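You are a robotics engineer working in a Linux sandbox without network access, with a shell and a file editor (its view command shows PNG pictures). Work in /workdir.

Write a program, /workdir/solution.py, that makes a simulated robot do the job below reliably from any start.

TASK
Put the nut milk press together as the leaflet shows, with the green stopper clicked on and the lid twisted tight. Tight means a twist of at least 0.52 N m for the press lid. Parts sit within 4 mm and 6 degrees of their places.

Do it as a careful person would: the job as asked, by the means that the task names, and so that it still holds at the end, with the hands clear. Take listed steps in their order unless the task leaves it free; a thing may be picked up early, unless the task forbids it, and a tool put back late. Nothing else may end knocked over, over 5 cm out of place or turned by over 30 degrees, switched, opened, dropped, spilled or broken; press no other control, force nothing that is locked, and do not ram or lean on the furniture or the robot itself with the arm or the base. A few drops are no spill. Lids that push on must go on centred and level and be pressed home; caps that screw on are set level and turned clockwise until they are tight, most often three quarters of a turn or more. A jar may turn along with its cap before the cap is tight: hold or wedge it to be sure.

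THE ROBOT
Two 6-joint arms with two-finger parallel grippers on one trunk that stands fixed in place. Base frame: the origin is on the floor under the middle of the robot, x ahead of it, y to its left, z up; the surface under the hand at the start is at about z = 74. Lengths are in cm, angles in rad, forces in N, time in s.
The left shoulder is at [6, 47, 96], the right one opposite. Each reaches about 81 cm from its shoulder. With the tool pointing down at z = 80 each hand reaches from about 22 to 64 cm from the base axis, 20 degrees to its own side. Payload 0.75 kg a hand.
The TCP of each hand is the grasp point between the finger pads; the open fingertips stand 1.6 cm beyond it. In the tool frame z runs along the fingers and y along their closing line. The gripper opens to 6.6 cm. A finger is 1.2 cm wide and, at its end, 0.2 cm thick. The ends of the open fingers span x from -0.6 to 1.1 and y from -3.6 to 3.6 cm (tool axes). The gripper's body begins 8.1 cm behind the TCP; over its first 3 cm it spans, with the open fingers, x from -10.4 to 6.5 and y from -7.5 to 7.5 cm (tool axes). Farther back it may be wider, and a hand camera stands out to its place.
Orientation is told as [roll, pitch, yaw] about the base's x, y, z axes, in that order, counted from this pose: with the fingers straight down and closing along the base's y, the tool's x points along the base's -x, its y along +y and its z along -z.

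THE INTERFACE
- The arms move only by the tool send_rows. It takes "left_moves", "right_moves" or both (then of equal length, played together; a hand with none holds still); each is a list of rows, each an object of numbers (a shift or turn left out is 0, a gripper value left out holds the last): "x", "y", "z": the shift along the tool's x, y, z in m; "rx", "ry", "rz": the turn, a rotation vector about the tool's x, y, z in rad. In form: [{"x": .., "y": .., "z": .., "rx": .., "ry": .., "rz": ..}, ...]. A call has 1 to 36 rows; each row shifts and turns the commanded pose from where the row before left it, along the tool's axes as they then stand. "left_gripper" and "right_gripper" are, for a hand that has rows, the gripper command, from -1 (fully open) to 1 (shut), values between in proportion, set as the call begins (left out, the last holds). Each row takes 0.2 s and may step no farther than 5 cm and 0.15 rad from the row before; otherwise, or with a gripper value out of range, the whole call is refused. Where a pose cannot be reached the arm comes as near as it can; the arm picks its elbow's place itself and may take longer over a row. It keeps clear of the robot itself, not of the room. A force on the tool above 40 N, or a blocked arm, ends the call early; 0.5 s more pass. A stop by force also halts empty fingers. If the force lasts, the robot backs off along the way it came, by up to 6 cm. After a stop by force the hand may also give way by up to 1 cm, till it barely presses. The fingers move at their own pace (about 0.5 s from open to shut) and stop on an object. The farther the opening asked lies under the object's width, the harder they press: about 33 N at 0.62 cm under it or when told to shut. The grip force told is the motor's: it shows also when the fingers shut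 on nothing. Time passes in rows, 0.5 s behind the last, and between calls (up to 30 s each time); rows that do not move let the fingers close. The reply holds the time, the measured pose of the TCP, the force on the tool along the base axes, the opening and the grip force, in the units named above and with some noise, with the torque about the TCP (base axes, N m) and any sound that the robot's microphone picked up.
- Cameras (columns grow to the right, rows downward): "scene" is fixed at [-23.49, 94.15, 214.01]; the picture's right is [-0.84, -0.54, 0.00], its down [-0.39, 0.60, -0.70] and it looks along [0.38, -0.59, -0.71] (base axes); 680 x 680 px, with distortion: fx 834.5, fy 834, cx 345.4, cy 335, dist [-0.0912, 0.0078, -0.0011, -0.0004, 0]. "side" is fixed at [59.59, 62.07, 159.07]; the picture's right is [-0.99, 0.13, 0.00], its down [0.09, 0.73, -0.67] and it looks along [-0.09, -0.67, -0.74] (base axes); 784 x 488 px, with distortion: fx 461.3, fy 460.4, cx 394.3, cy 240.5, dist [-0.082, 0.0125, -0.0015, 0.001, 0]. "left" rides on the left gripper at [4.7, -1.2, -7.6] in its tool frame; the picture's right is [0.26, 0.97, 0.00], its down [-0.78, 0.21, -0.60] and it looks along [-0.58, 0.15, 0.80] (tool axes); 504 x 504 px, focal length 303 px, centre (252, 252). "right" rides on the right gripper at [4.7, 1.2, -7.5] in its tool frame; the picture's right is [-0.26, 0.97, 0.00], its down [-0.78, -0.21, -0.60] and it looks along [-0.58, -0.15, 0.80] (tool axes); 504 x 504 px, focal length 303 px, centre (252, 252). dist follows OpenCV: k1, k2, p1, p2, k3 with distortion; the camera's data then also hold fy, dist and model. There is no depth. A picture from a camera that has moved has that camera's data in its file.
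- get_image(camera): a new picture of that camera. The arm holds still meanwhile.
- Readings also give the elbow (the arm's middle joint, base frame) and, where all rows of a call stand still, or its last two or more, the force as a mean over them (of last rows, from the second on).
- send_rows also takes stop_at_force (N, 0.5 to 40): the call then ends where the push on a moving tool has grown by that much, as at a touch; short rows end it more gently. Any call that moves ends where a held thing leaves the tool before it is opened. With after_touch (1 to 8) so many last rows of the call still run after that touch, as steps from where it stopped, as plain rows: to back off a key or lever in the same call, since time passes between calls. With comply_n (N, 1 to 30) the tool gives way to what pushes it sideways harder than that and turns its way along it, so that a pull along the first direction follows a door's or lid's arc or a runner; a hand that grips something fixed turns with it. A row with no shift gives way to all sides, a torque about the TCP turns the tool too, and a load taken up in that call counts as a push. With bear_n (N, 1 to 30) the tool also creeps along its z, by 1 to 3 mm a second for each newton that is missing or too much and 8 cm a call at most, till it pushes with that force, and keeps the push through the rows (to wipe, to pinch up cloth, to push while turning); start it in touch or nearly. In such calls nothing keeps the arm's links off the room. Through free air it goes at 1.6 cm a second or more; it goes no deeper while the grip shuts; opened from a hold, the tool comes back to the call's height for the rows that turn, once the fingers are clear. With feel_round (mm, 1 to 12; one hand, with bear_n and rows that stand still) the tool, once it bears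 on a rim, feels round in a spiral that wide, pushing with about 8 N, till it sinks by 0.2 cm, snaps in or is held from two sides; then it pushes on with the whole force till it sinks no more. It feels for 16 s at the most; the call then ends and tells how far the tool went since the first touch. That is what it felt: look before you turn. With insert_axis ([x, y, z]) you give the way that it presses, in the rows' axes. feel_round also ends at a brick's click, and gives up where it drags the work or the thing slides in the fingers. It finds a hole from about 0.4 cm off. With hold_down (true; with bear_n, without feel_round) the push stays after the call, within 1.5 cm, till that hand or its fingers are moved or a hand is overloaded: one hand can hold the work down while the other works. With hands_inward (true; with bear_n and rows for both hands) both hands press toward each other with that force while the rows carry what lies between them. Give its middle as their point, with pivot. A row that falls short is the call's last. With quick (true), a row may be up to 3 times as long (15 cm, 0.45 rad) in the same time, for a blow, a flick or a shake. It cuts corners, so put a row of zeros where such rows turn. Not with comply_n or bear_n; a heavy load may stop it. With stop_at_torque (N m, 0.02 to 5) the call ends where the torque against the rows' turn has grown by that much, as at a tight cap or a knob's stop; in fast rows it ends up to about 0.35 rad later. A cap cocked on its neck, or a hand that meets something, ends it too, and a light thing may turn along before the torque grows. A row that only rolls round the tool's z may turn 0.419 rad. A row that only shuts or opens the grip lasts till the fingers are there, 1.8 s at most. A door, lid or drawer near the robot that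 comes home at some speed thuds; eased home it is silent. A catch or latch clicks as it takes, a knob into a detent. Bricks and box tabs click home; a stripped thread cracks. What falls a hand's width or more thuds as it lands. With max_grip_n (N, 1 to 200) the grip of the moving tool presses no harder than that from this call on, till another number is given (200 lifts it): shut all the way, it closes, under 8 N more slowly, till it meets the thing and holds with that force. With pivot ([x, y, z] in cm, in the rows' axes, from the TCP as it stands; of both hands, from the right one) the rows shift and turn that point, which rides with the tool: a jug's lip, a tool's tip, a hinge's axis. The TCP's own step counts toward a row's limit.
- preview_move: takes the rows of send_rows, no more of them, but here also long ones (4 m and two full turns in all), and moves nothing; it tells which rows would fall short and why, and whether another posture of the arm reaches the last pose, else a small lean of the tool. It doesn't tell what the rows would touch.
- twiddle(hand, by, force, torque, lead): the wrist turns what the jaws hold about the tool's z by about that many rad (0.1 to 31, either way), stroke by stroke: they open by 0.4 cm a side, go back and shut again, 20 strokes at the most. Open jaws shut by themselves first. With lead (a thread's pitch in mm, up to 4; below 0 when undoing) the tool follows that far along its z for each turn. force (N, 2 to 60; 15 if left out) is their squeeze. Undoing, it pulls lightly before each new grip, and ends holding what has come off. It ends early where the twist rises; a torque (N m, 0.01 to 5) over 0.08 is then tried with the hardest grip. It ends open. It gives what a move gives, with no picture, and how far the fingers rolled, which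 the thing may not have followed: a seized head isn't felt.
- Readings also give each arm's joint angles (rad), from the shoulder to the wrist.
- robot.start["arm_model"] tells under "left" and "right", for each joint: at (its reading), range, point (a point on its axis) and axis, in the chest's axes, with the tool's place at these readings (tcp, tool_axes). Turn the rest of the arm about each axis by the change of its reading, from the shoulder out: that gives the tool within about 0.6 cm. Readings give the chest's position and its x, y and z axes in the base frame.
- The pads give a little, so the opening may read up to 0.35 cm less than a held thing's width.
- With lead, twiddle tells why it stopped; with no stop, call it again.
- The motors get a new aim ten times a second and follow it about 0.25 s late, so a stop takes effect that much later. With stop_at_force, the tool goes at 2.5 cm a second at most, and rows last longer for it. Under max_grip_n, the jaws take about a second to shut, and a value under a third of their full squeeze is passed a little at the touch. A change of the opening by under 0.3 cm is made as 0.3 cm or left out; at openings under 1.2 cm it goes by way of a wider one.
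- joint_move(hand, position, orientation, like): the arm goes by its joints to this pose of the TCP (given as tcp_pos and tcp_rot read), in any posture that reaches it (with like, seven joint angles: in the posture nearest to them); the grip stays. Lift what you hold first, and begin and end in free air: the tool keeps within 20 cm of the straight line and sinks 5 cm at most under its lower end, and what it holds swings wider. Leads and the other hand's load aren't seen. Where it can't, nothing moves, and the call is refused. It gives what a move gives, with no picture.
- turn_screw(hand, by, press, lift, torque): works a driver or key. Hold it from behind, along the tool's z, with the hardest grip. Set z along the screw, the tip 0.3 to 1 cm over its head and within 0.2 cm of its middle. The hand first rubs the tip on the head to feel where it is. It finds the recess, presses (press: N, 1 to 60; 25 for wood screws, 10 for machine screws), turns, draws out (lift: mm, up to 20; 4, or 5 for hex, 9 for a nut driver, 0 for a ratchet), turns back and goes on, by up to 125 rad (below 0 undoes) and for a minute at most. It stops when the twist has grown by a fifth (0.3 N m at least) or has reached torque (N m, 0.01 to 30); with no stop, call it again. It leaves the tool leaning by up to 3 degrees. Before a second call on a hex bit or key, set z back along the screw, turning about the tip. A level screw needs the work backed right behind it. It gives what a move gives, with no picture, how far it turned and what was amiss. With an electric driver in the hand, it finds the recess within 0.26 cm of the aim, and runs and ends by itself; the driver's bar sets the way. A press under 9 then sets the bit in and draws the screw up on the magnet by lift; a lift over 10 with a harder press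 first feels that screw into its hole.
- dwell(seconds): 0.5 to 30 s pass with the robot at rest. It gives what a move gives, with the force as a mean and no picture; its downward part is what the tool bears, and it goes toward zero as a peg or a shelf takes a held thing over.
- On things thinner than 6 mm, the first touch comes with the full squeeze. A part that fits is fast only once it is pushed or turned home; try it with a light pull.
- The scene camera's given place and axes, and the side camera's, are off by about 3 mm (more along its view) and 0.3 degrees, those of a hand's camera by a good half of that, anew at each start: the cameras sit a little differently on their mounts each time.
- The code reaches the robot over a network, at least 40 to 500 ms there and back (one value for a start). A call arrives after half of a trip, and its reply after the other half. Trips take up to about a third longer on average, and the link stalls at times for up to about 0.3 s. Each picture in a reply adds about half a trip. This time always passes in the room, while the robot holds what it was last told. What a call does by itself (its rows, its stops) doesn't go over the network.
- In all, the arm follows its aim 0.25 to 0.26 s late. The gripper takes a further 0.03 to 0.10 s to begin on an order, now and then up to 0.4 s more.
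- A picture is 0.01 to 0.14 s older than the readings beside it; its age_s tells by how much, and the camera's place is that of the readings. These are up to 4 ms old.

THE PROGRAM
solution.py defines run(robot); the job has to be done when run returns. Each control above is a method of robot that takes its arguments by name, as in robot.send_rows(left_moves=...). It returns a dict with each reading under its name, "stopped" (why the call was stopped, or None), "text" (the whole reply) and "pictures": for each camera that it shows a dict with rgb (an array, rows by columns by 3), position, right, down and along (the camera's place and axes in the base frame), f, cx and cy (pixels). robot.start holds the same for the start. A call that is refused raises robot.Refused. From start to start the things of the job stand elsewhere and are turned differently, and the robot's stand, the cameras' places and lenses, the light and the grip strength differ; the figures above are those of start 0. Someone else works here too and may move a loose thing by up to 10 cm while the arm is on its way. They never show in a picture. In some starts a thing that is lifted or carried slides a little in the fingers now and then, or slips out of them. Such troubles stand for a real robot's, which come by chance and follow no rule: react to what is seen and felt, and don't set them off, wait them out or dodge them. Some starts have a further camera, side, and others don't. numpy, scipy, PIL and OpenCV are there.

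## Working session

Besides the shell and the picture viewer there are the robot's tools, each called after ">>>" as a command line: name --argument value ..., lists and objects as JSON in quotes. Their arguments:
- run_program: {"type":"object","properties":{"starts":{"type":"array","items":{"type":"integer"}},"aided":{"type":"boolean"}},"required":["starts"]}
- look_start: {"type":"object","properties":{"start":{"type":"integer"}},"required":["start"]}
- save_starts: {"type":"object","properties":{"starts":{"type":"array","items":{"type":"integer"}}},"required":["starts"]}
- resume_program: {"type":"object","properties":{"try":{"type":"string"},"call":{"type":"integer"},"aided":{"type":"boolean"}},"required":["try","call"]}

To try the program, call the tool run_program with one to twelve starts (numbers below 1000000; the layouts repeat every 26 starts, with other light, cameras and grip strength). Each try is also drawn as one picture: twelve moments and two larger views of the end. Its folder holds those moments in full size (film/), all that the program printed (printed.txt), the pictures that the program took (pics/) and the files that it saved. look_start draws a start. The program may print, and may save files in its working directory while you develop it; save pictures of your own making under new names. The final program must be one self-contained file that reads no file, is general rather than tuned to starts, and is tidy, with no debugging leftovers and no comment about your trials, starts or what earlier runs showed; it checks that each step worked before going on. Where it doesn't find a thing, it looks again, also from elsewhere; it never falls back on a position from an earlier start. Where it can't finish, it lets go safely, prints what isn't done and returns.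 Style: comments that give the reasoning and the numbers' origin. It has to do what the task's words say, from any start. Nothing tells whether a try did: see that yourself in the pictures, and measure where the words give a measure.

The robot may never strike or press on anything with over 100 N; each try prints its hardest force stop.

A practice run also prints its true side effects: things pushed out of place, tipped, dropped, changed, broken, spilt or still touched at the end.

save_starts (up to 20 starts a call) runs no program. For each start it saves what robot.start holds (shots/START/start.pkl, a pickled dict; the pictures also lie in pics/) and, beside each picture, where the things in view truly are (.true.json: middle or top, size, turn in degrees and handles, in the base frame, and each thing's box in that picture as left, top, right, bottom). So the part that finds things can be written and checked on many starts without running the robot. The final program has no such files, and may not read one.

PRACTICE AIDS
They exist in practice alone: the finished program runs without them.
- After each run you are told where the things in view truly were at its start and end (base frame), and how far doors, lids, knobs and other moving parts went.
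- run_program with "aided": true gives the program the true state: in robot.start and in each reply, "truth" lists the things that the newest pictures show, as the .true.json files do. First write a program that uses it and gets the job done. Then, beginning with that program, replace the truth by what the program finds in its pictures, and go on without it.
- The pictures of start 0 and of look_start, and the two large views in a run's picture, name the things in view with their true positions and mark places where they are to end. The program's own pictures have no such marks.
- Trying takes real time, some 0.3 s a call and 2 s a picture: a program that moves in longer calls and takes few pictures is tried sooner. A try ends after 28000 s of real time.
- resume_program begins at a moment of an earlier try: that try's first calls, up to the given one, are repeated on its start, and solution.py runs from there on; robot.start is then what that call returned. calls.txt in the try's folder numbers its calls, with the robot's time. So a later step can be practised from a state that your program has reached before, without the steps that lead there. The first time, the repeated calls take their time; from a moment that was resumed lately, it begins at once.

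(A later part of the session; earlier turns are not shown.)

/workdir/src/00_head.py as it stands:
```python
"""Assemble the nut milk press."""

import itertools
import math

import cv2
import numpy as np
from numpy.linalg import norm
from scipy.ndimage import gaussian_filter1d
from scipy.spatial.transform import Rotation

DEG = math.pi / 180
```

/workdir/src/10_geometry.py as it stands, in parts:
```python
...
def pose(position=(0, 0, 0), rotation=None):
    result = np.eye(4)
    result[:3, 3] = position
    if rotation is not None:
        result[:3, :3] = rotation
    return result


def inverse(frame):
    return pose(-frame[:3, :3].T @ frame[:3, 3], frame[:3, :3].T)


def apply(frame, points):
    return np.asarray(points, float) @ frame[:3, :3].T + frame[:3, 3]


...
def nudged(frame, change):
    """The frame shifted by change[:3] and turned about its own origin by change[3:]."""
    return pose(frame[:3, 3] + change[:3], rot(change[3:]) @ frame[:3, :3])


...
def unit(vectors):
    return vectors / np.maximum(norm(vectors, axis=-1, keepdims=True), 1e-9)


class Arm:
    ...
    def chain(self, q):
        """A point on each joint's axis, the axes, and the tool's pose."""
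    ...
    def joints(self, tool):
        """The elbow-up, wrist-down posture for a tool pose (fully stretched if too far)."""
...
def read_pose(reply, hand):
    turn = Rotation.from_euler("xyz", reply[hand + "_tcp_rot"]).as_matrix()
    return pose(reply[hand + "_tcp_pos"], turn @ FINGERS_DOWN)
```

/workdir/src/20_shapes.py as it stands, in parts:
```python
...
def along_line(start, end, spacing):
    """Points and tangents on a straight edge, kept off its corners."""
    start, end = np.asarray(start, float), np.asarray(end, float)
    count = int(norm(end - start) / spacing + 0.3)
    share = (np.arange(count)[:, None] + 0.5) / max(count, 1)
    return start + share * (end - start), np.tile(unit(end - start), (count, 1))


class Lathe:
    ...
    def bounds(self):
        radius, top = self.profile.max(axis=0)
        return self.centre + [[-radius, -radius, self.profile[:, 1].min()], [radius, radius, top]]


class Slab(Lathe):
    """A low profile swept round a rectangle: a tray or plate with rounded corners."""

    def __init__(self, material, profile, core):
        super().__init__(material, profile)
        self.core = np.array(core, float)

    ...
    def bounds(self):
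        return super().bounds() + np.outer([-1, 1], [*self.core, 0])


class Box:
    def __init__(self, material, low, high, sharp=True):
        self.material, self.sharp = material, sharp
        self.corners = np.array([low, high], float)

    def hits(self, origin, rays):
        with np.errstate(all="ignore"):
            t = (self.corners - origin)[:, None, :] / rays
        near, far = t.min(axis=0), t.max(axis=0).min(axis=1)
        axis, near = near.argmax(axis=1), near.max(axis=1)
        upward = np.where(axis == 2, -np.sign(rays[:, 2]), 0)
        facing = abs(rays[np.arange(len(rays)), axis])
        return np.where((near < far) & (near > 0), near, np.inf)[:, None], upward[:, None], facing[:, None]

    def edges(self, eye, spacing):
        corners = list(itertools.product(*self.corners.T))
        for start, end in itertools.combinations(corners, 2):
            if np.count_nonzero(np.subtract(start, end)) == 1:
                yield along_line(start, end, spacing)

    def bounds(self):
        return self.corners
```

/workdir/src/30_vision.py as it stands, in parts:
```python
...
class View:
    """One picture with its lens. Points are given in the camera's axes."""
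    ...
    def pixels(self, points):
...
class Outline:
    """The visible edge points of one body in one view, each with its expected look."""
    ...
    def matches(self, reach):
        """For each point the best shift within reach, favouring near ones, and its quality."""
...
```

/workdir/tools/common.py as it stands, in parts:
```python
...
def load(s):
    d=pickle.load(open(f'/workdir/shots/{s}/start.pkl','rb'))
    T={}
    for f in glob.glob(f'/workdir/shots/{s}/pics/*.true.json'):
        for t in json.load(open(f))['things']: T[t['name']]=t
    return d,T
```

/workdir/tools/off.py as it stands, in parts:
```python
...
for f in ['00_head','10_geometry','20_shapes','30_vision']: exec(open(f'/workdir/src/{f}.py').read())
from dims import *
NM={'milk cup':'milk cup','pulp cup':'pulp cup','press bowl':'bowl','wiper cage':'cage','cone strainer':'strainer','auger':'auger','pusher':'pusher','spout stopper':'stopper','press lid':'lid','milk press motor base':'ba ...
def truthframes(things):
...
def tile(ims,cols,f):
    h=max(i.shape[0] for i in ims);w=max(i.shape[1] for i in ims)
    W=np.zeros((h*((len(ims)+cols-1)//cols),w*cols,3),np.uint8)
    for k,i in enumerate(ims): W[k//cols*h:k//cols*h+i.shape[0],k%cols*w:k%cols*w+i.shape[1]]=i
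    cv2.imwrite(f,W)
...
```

View /tmp/a.png

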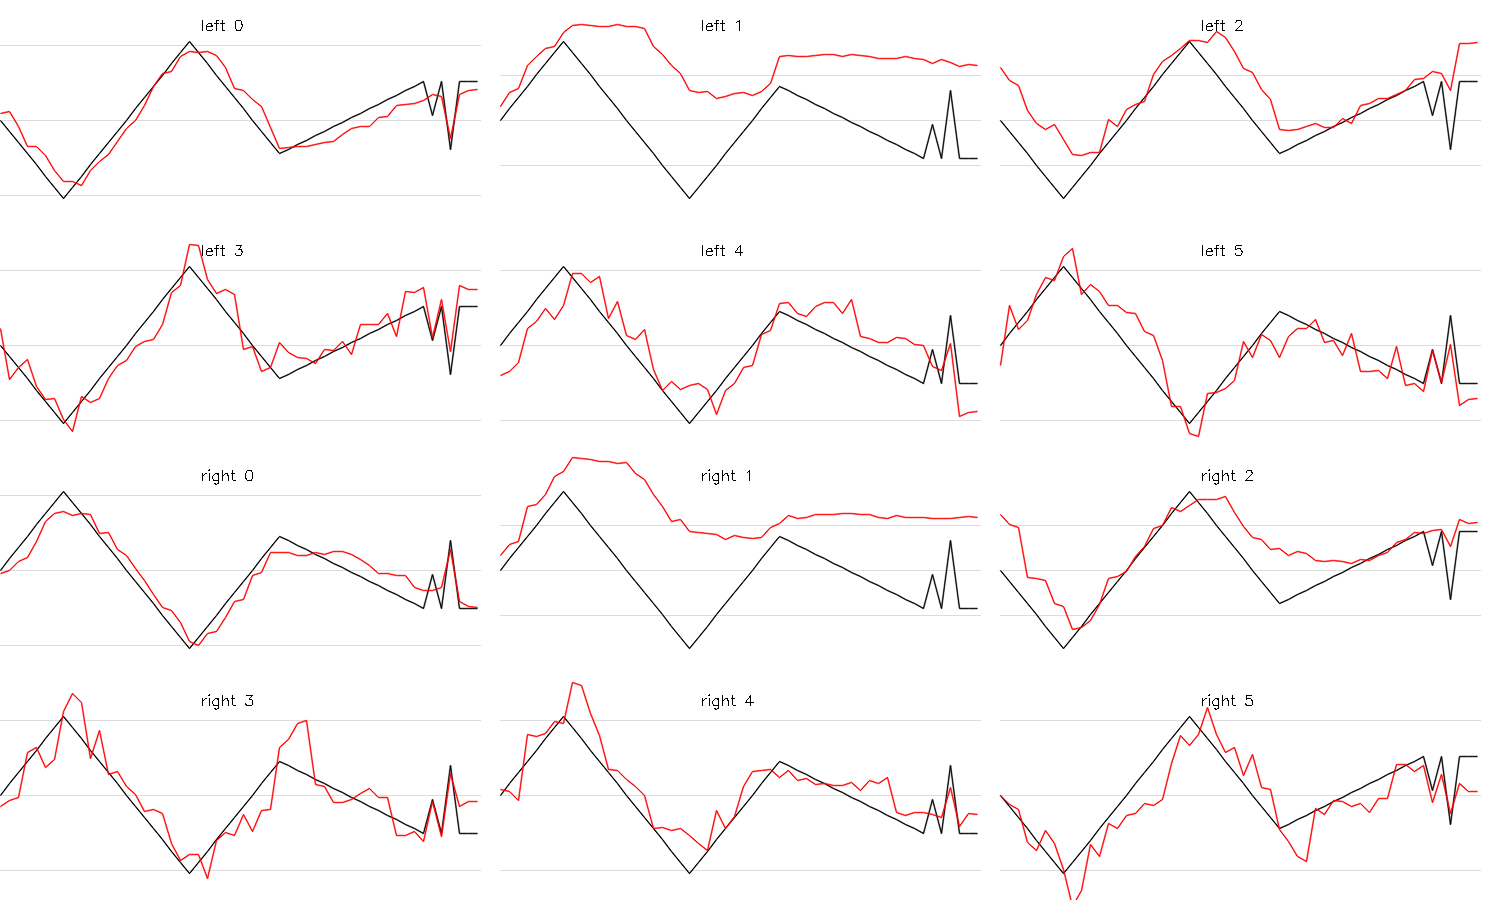

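View /tmp/b.jpg

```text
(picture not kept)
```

```bash
cd /workdir; rm /tmp/b.jpg; cat > /tmp/t6.py <<'E'
import sys; sys.path.insert(0,'/workdir/tools')
from off import *
np.set_printoptions(suppress=True,linewidth=200,precision=2,sign=' ')
R=[]
for s in (9,12,3):
  L=pickle.load(open(f'/workdir/runs/004_start{s}/log.pkl','rb')); st=L[0][2]
  for h in HANDS:
    arm=Arm(st['arm_model'][h],st['chest position']); qp=arm.joints(read_pose(st,h)); dd=[]
    for k,a,r in L:
        if k in('go','step') and a[0]==h: dd.append(np.array(r[h+'_joint angles'])[Arm.JOINTS]*arm.signs-arm.joints(read_pose(r,h)))
        if k!='go' or a[0]!=h: continue
        q=arm.joints(read_pose(r,h)); qc=arm.joints(pose(a[1],a[2])); P,A,T=arm.chain(q)
        hand=(P[3]+T[:3,3])/2
        R.append((np.degrees(q-qp),np.degrees(q-qc),-np.cross(A,hand-P)[:,2],np.full(6,s+(h=='left')*.5))); qp=q
    print('reading noise',np.degrees(np.std(dd,axis=0)))
R=np.array(R)
for j in range(6):
    for sg in (1,-1):
        m=sg*R[:,0,j]>3; x,y=R[m,2,j],R[m,1,j]
        c=np.polyfit(x,y,1) if x.std()>.1 else np.array([0,y.mean()]); r=y-np.polyval(c,x)
        print(j,sg,m.sum(),'lever',x.min().round(),x.max().round(),'fit %.4f %.2f'%tuple(c),'sd',r.std().round(2),np.array([r[R[m,3,j]==u].mean() for u in np.unique(R[m,3,j])]))
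P=[(r['pictures'][a]['rgb'],L[i-1][2][a+'_gripper_width']) for i,(k,a,r) in enumerate(L) if k=='pic' and a=='left' and L[i-1][0]=='go'][:6]
print([p[1] for p in P])
tile([((p[0][::-1,::-1,::-1]/255.)**0.55*255).astype(np.uint8) for p in P],3,'/tmp/b.jpg')
E
python3 /tmp/t6.py
```

```text
reading noise [ 0.04  0.04  0.08  0.11  0.08  0.11]
reading noise [ 0.04  0.04  0.08  0.09  0.07  0.11]
reading noise [ 0.05  0.04  0.05  0.13  0.06  0.13]
reading noise [ 0.04  0.05  0.07  0.09  0.09  0.11]
reading noise [ 0.05  0.04  0.04  0.12  0.05  0.14]
reading noise [ 0.06  0.07  0.05  0.09  0.05  0.12]
0 1 23 lever -0.0 -0.0 fit 0.0000 -0.07 sd 0.2 [ 0.13  0.08 -0.1  -0.01 -0.16  0.04]
0 -1 25 lever 0.0 0.0 fit 0.0000 0.13 sd 0.19 [-0.09  0.08 -0.06  0.11  0.09 -0.1 ]
1 1 35 lever 31.0 61.0 fit 0.0161 -0.49 sd 0.15 [-0.01  0.04 -0.08 -0.09  0.13  0.  ]
1 -1 28 lever 23.0 58.0 fit 0.0519 -0.41 sd 0.15 [ 0.1  -0.   -0.02 -0.07 -0.06  0.02]
2 1 33 lever 26.0 34.0 fit 0.0103 -0.35 sd 0.22 [-0.11 -0.1   0.06  0.15  0.05 -0.05]
2 -1 36 lever 27.0 36.0 fit -0.0030 1.07 sd 0.33 [-0.   -0.1   0.23  0.12 -0.26  0.02]
3 1 19 lever -2.0 1.0 fit 0.3174 -0.03 sd 0.26 [ 0.09 -0.01 -0.02  0.05 -0.13  0.05]
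3 -1 19 lever -1.0 2.0 fit -0.0976 0.12 sd 0.22 [ 0.14  0.03  0.03 -0.09 -0.23  0.11]
4 1 35 lever 2.0 6.0 fit 0.0862 -0.56 sd 0.25 [-0.    0.12 -0.03 -0.06  0.03 -0.05]
4 -1 31 lever 2.0 6.0 fit 0.1293 -0.25 sd 0.25 [ 0.11  0.03 -0.03 -0.22  0.14 -0.06]
5 1 21 lever -0.0 0.0 fit 0.0000 0.03 sd 0.4 [ 0.05 -0.14 -0.05  0.07  0.49 -0.29]
5 -1 22 lever -0.0 0.0 fit 0.0000 0.17 sd 0.38 [-0.02  0.12 -0.23  0.09 -0.03  0.25]
[6.61, 5.0, 3.29, 1.61, 0.59, 0.0]
```

View /tmp/b.jpg

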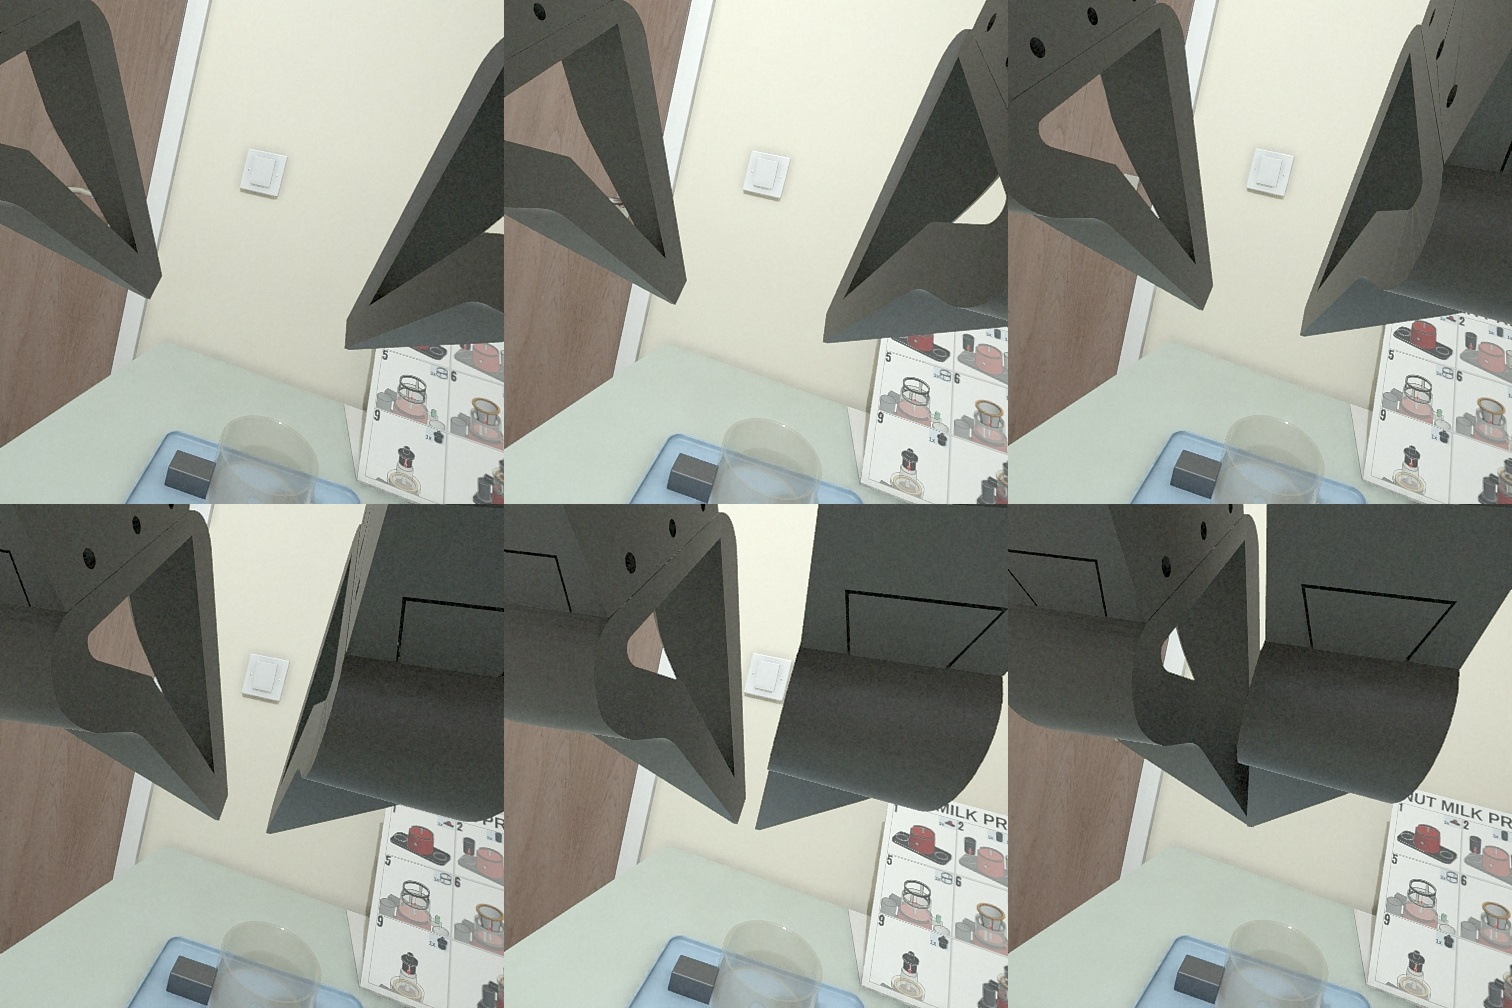

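```bash
cd /workdir; cat > /tmp/t7.py <<'E'
import sys; sys.path.insert(0,'/workdir/tools')
from off import *
from scipy.optimize import least_squares
np.set_printoptions(suppress=True,linewidth=200,precision=2,sign=' ')
L=pickle.load(open(f'/workdir/runs/004_start3/log.pkl','rb')); st=L[0][2]
v=View('left',st['pictures']['left']); mount=inverse(read_pose(st,'left'))@v.told; print(mount)
W=[6.61,5.0,3.29,1.61,0.59,0]
def pr(p,i,s): return 503-v.pixels(apply(inverse(mount),[p[0],s*(p[1]+W[i]/2),p[2]]))
pts={'tiplow':[(0,1,150,298),(2,1,195,309),(4,1,233,319),(0,-1,346,349),(2,-1,293,335),(4,-1,251,325)],
'tipup':[(0,1,161,275),(2,1,204,286),(4,1,241,294),(0,-1,347,320),(1,-1,323,313),(2,-1,298,307)],
'apex':[(0,1,138,253),(2,1,187,263),(4,1,230,272),(0,-1,370,305),(1,-1,340,297),(2,-1,310,290)],
'holeup':[(0,1,80,20),(2,1,153,28),(4,1,214,36),(1,-1,458,55),(2,-1,403,52)],
'holelow':[(2,1,31,130),(3,1,88,140),(4,1,123,147)],
'bumplow_in':[(3,1,75,226),(4,1,115,233),(5,1,152,240),(3,-1,308,274),(4,-1,264,266),(5,-1,231,257),(2,-1,378,290)],
'bumplow_out':[(4,-1,430,307),(5,-1,392,298)],
'bumpup_in':[(3,1,65,108),(4,1,108,113),(5,1,138,118),(3,-1,345,150),(4,-1,298,143),(5,-1,258,138)],
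'bumpup_out':[(4,-1,497,170),(5,-1,450,163)],
'notch':[(0,1,30,202),(2,1,85,217),(3,1,130,227),(4,1,165,235),(0,-1,480,302),(1,-1,420,289),(2,-1,358,276)],
'topbump':[(1,1,130,10),(2,1,168,14),(3,1,204,20),(1,-1,455,35),(2,-1,406,30)]}
for n,o in pts.items():
    r=least_squares(lambda p:np.ravel([pr(p,i,s)-(a,b) for i,s,a,b in o]),[0,0,0]); print(n,r.x,np.abs(r.fun).max().round(1))
for n,o in {'outerlow':[(0,1,0,220),(1,1,0,215),(2,1,35,213),(4,1,85,231),(0,-1,503,342),(1,-1,465,328),(3,-1,395,299),(5,-1,360,292)],'innertop':[(0,1,112,50),(2,1,176,50),(4,1,232,50),(0,-1,480,68),(1,-1,440,62),(2,-1,392,62)]}.items():
    def res(p):
        out=[]
        for i,s,a,b in o:
            A=pr([0.7,0.12,1.5] if n=='outerlow' else [-0.4,0,1.5],i,s);B=pr([p[0],p[1],-3],i,s); d=unit(B-A); e=np.array([a,b])-A; out.append(d[0]*e[1]-d[1]*e[0])
        return out
    r=least_squares(res,[0,0]); print(n,r.x,r.fun)
E
python3 /tmp/t7.py
```

```text
[[ 0.26 -0.78 -0.58  4.69]
 [ 0.97  0.21  0.15 -1.31]
 [-0.   -0.6   0.8  -7.42]
 [ 0.    0.    0.    1.  ]]
tiplow [ 0.87  0.    1.8 ] 1.0
tipup [-0.04 -0.02  1.71] 1.6
apex [ 0.25  0.17 -0.01] 1.9
holeup [-1.61  0.7  -5.3 ] 5.1
holelow [ 1.9   0.79 -5.17] 0.7
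bumplow_in [ 2.78  0.6  -4.56] 11.6
bumplow_out [ 3.26  2.12 -5.21] 0.3
bumpup_in [ 2.02  0.72 -5.67] 5.8
bumpup_out [ 2.67  2.18 -6.12] 0.1
notch [ 1.8   0.72 -3.38] 12.0
topbump [-2.33  0.71 -5.35] 4.5
outerlow [ 1.8   2.43] [-0.13 -2.84  5.8  -2.98  2.4  -0.45 -4.02  2.15]
innertop [-1.77  0.45] [-0.61 -1.29 -2.88 -4.36  0.14  0.57]
```

```bash
cd /workdir; df -h . | tail -1; python3 - <<'E'
s=open('src/20_shapes.py').read()
i=s.index('class Box:')
s=s[:i]+'''class Hull:
    """A convex solid round some corners; ridges are the pairs of them that show as edges."""

    def __init__(self, material, corners, ridges=()):
        self.material, self.sharp, self.ridges = material, bool(ridges), ridges
        self.corners = np.array(corners, float)
        self.planes = np.unique(ConvexHull(self.corners).equations.round(7), axis=0)

    def hits(self, origin, rays):
        slope = rays @ self.planes[:, :3].T + 1e-12
        t = -(self.planes @ [*origin, 1]) / slope
        entry, leave = np.where(slope < 0, t, -np.inf), np.where(slope > 0, t, np.inf).min(axis=1)
        face, entry = entry.argmax(axis=1), entry.max(axis=1)
        t = np.where((entry < leave) & (entry > 0), entry, np.inf)
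        return t[:, None], self.planes[face, 2:3], -slope[np.arange(len(rays)), face, None]

    def edges(self, eye, spacing):
        for first, second in self.ridges:
            yield along_line(self.corners[first], self.corners[second], spacing)

    def bounds(self):
        return np.array([self.corners.min(axis=0), self.corners.max(axis=0)])

    def distance(self, points):
        return (points @ self.planes[:, :3].T + self.planes[:, 3]).max(axis=-1)


def box(material, low, high, sharp=True):
    ridges = [(i, i + bit) for i in range(8) for bit in (1, 2, 4) if sharp and not i & bit]
    return Hull(material, list(itertools.product(*zip(low, high))), ridges)
'''
s=s.replace('''[radius, radius, top]]
''','''[radius, radius, top]]

    def distance(self, points, core=0.0):
        """Distance from the upright cylinder that encloses the shape (negative inside)."""
        radius, top = self.profile.max(axis=0)
        aside = norm(np.maximum(abs(points - self.centre)[..., :2] - core, 0), axis=-1) - radius
        above = np.maximum(points[..., 2] - top, self.profile[:, 1].min() - points[..., 2])
        return np.where((aside > 0) & (above > 0), np.hypot(aside, above), np.maximum(aside, above))
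''')
s=s.replace('''[*self.core, 0])
''','''[*self.core, 0])

    def distance(self, points):
        return super().distance(points, self.core)
''')
open('src/20_shapes.py','w').write(s)
s=open('src/00_head.py').read().replace("from scipy.spatial.transform","from scipy.spatial import ConvexHull\nfrom scipy.spatial.transform"); open('src/00_head.py','w').write(s)
s=open('tools/off.py').read().replace("from dims import *","from dims import *\nBox=box"); open('tools/off.py','w').write(s)
E
cat > /tmp/t8.py <<'E'
import sys; sys.path.insert(0,'/workdir/tools')
from off import *
from scipy.optimize import least_squares
np.set_printoptions(suppress=True,linewidth=200,precision=2,sign=' ')
def corners(p,w,s):
    x0,x1,z0,z1,yi,yo,X0,X1,Yi,Yo=p
    return np.array([(x,s*(y+w/2),z) for x,y,z in [(x0,yi,z0),(x1,yi,z1),(x0,yo,z0),(x1,yo,z1),(X0,Yi,-3.2),(X1,Yi,-3.2),(X0,Yo,-3.2),(X1,Yo,-3.2)]])
RID=[(0,1),(0,4),(3,7)]
def root(w,s): return Hull('black',[(x,s*(y+w/2),z) for y in (0.55,2.4) for z,a,b in ((-3.3,-1.8,1.8),(-4.7,-2.6,2.8),(-5.3,-2.8,3.1),(-6,-2.6,2.7),(-8.1,-2,2)) for x in (a,b)])
V=[];keys=[]
for s in (9,12,3):
    L=pickle.load(open(f'/workdir/runs/004_start{s}/log.pkl','rb')); st=L[0][2]
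    for h in HANDS:
        m=inverse(read_pose(st,h))@View(h,st['pictures'][h]).told; keys.append((s,h))
        V+=[(View(h,r['pictures'][a]),L[i-1][2][a+'_gripper_width'],m,len(keys)-1) for i,(k,a,r) in enumerate(L) if k=='pic' and a==h and L[i-1][0]=='go'][:5]
for s in range(16):
    if s in(9,12,3): continue
    st=pickle.load(open(f'/workdir/shots/{s}/start.pkl','rb'))
    for h in HANDS:
        v=View(h,st['pictures'][h]); keys.append((s,h)); V.append((v,st[h+'_gripper_width'],inverse(read_pose(st,h))@v.told,len(keys)-1))
p0=np.array([-.15,.75,1.6,1.6,0,.15,-1.8,1.8,.48,2.45]); x=np.r_[p0,np.zeros(6*len(keys))]
T=pose([0,0,200])
for reach in (22,14,8,4,3):
    obs=[]
    for v,w,m,k in V:
        cam=nudged(m,x[10+6*k:][:6])
        for s in(1,-1):
            c=corners(x[:10],w,s)
            for a,b in RID:
                body=([Hull('black',c,[(a,b)])],T); allb=[([Hull('black',corners(x[:10],w,t)) for t in(1,-1)]+[root(w,1),root(w,-1)],T)]
                o=Outline(v,T@cam,body,allb,5)
                if len(o)==0: continue
                sh,q=o.matches(reach); g=q>0.7
                obs.append((v,w,m,k,s,a,b,(norm(o.points-c[a],axis=1)/norm(c[b]-c[a]))[g,None],(o.pixels+sh[:,None]*o.normals)[g],o.normals[g]))
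    def res(x):
        out=[]
        for v,w,m,k,s,a,b,u,px,n in obs:
            c=corners(x[:10],w,s); out.append(((v.pixels(apply(inverse(nudged(m,x[10+6*k:][:6])),c[a]+u*(c[b]-c[a])))-px)*n).sum(1))
        return np.concatenate(out)
    ks=np.concatenate([np.full(len(o[7]),o[3]) for o in obs]); r0=res(x); J=np.zeros((len(r0),len(x)))
    for j in range(10): e=np.zeros(len(x));e[j]=1e-4; J[:,j]=(res(x+e)-r0)/1e-4
    for j in range(6): e=np.zeros(len(x));e[10+j::6]=1e-5; J[np.arange(len(r0)),10+6*ks+j]=(res(x+e)-r0)/1e-5
    W0=np.r_[[1/.3**2]*10,([1/.15**2]*3+[1/.003**2]*3)*len(keys)]; e0=x-np.r_[p0,np.zeros(6*len(keys))]; d=0*x
    for it in range(8):
        w=1/(1+((r0+J@d)/(reach/2.5))**2)**2; d=-np.linalg.solve(J.T@(J*w[:,None])+np.diag(W0),J.T@(w*r0)+W0*e0)
    x=x+d; print(reach,x[:10],np.percentile(abs(r0+J@d),[50,90]))
e=x[10:].reshape(-1,6); print(e[:,:3].std(0),np.degrees(e[:,3:].std(0)))
for k,ee in list(zip(keys,e))[:10]: m=[v[2] for v in V if keys[v[3]]==k][0]; print(k,m[:3,3],ee[:3],m[:3,3]+ee[:3],np.degrees(ee[3:]))
E
python3 /tmp/t8.py
```

```text
/dev/vda        252G  1.7G   80G   3% /
22 [-0.14  0.84  1.64  1.69  0.    0.23 -1.86  1.85  0.48  2.32] [ 0.21  1.88]
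14 [-0.14  0.86  1.66  1.66 -0.01  0.22 -1.88  1.86  0.48  2.31] [ 0.14  0.47]
8 [-0.13  0.86  1.65  1.65 -0.01  0.21 -1.87  1.85  0.48  2.31] [ 0.12  0.34]
4 [-0.13  0.87  1.65  1.64 -0.01  0.21 -1.87  1.85  0.48  2.31] [ 0.11  0.31]
3 [-0.13  0.87  1.65  1.64 -0.01  0.21 -1.87  1.85  0.48  2.31] [ 0.11  0.31]
[ 0.15  0.09  0.22] [ 0.09  0.07  0.14]
(9, 'left') [ 4.68 -1.16 -7.4 ] [ 0.18 -0.01 -0.16] [ 4.86 -1.18 -7.55] [-0.05  0.07 -0.25]
(9, 'right') [ 4.69  1.23 -7.62] [ 0.17 -0.03  0.08] [ 4.86  1.21 -7.55] [ 0.14  0.06  0.09]
(12, 'left') [ 4.77 -1.32 -7.39] [-0.3   0.05  0.08] [ 4.46 -1.27 -7.31] [ 0.02 -0.12 -0.15]
(12, 'right') [ 4.7   1.27 -7.63] [ 0.04 -0.13  0.16] [ 4.73  1.15 -7.47] [ 0.32 -0.17  0.21]
(3, 'left') [ 4.69 -1.31 -7.42] [ 0.02 -0.08 -0.27] [ 4.71 -1.39 -7.69] [-0.15  0.04  0.02]
(3, 'right') [ 4.74  1.28 -7.6 ] [ 0.29  0.08 -0.  ] [ 5.03  1.36 -7.61] [-0.05  0.06  0.03]
(0, 'left') [ 4.8  -1.21 -7.39] [-0.21 -0.05  0.07] [ 4.59 -1.25 -7.32] [-0.02 -0.07 -0.08]
(0, 'right') [ 4.66  1.25 -7.6 ] [ 0.12  0.15 -0.14] [ 4.78  1.4  -7.74] [ 0.02  0.    0.03]
(1, 'left') [ 4.8  -1.19 -7.38] [-0.09 -0.19 -0.1 ] [ 4.7  -1.38 -7.47] [-0.02 -0.01  0.01]
(1, 'right') [ 4.68  1.25 -7.63] [-0.03  0.08  0.24] [ 4.65  1.33 -7.39] [-0.07  0.1   0.25]
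```

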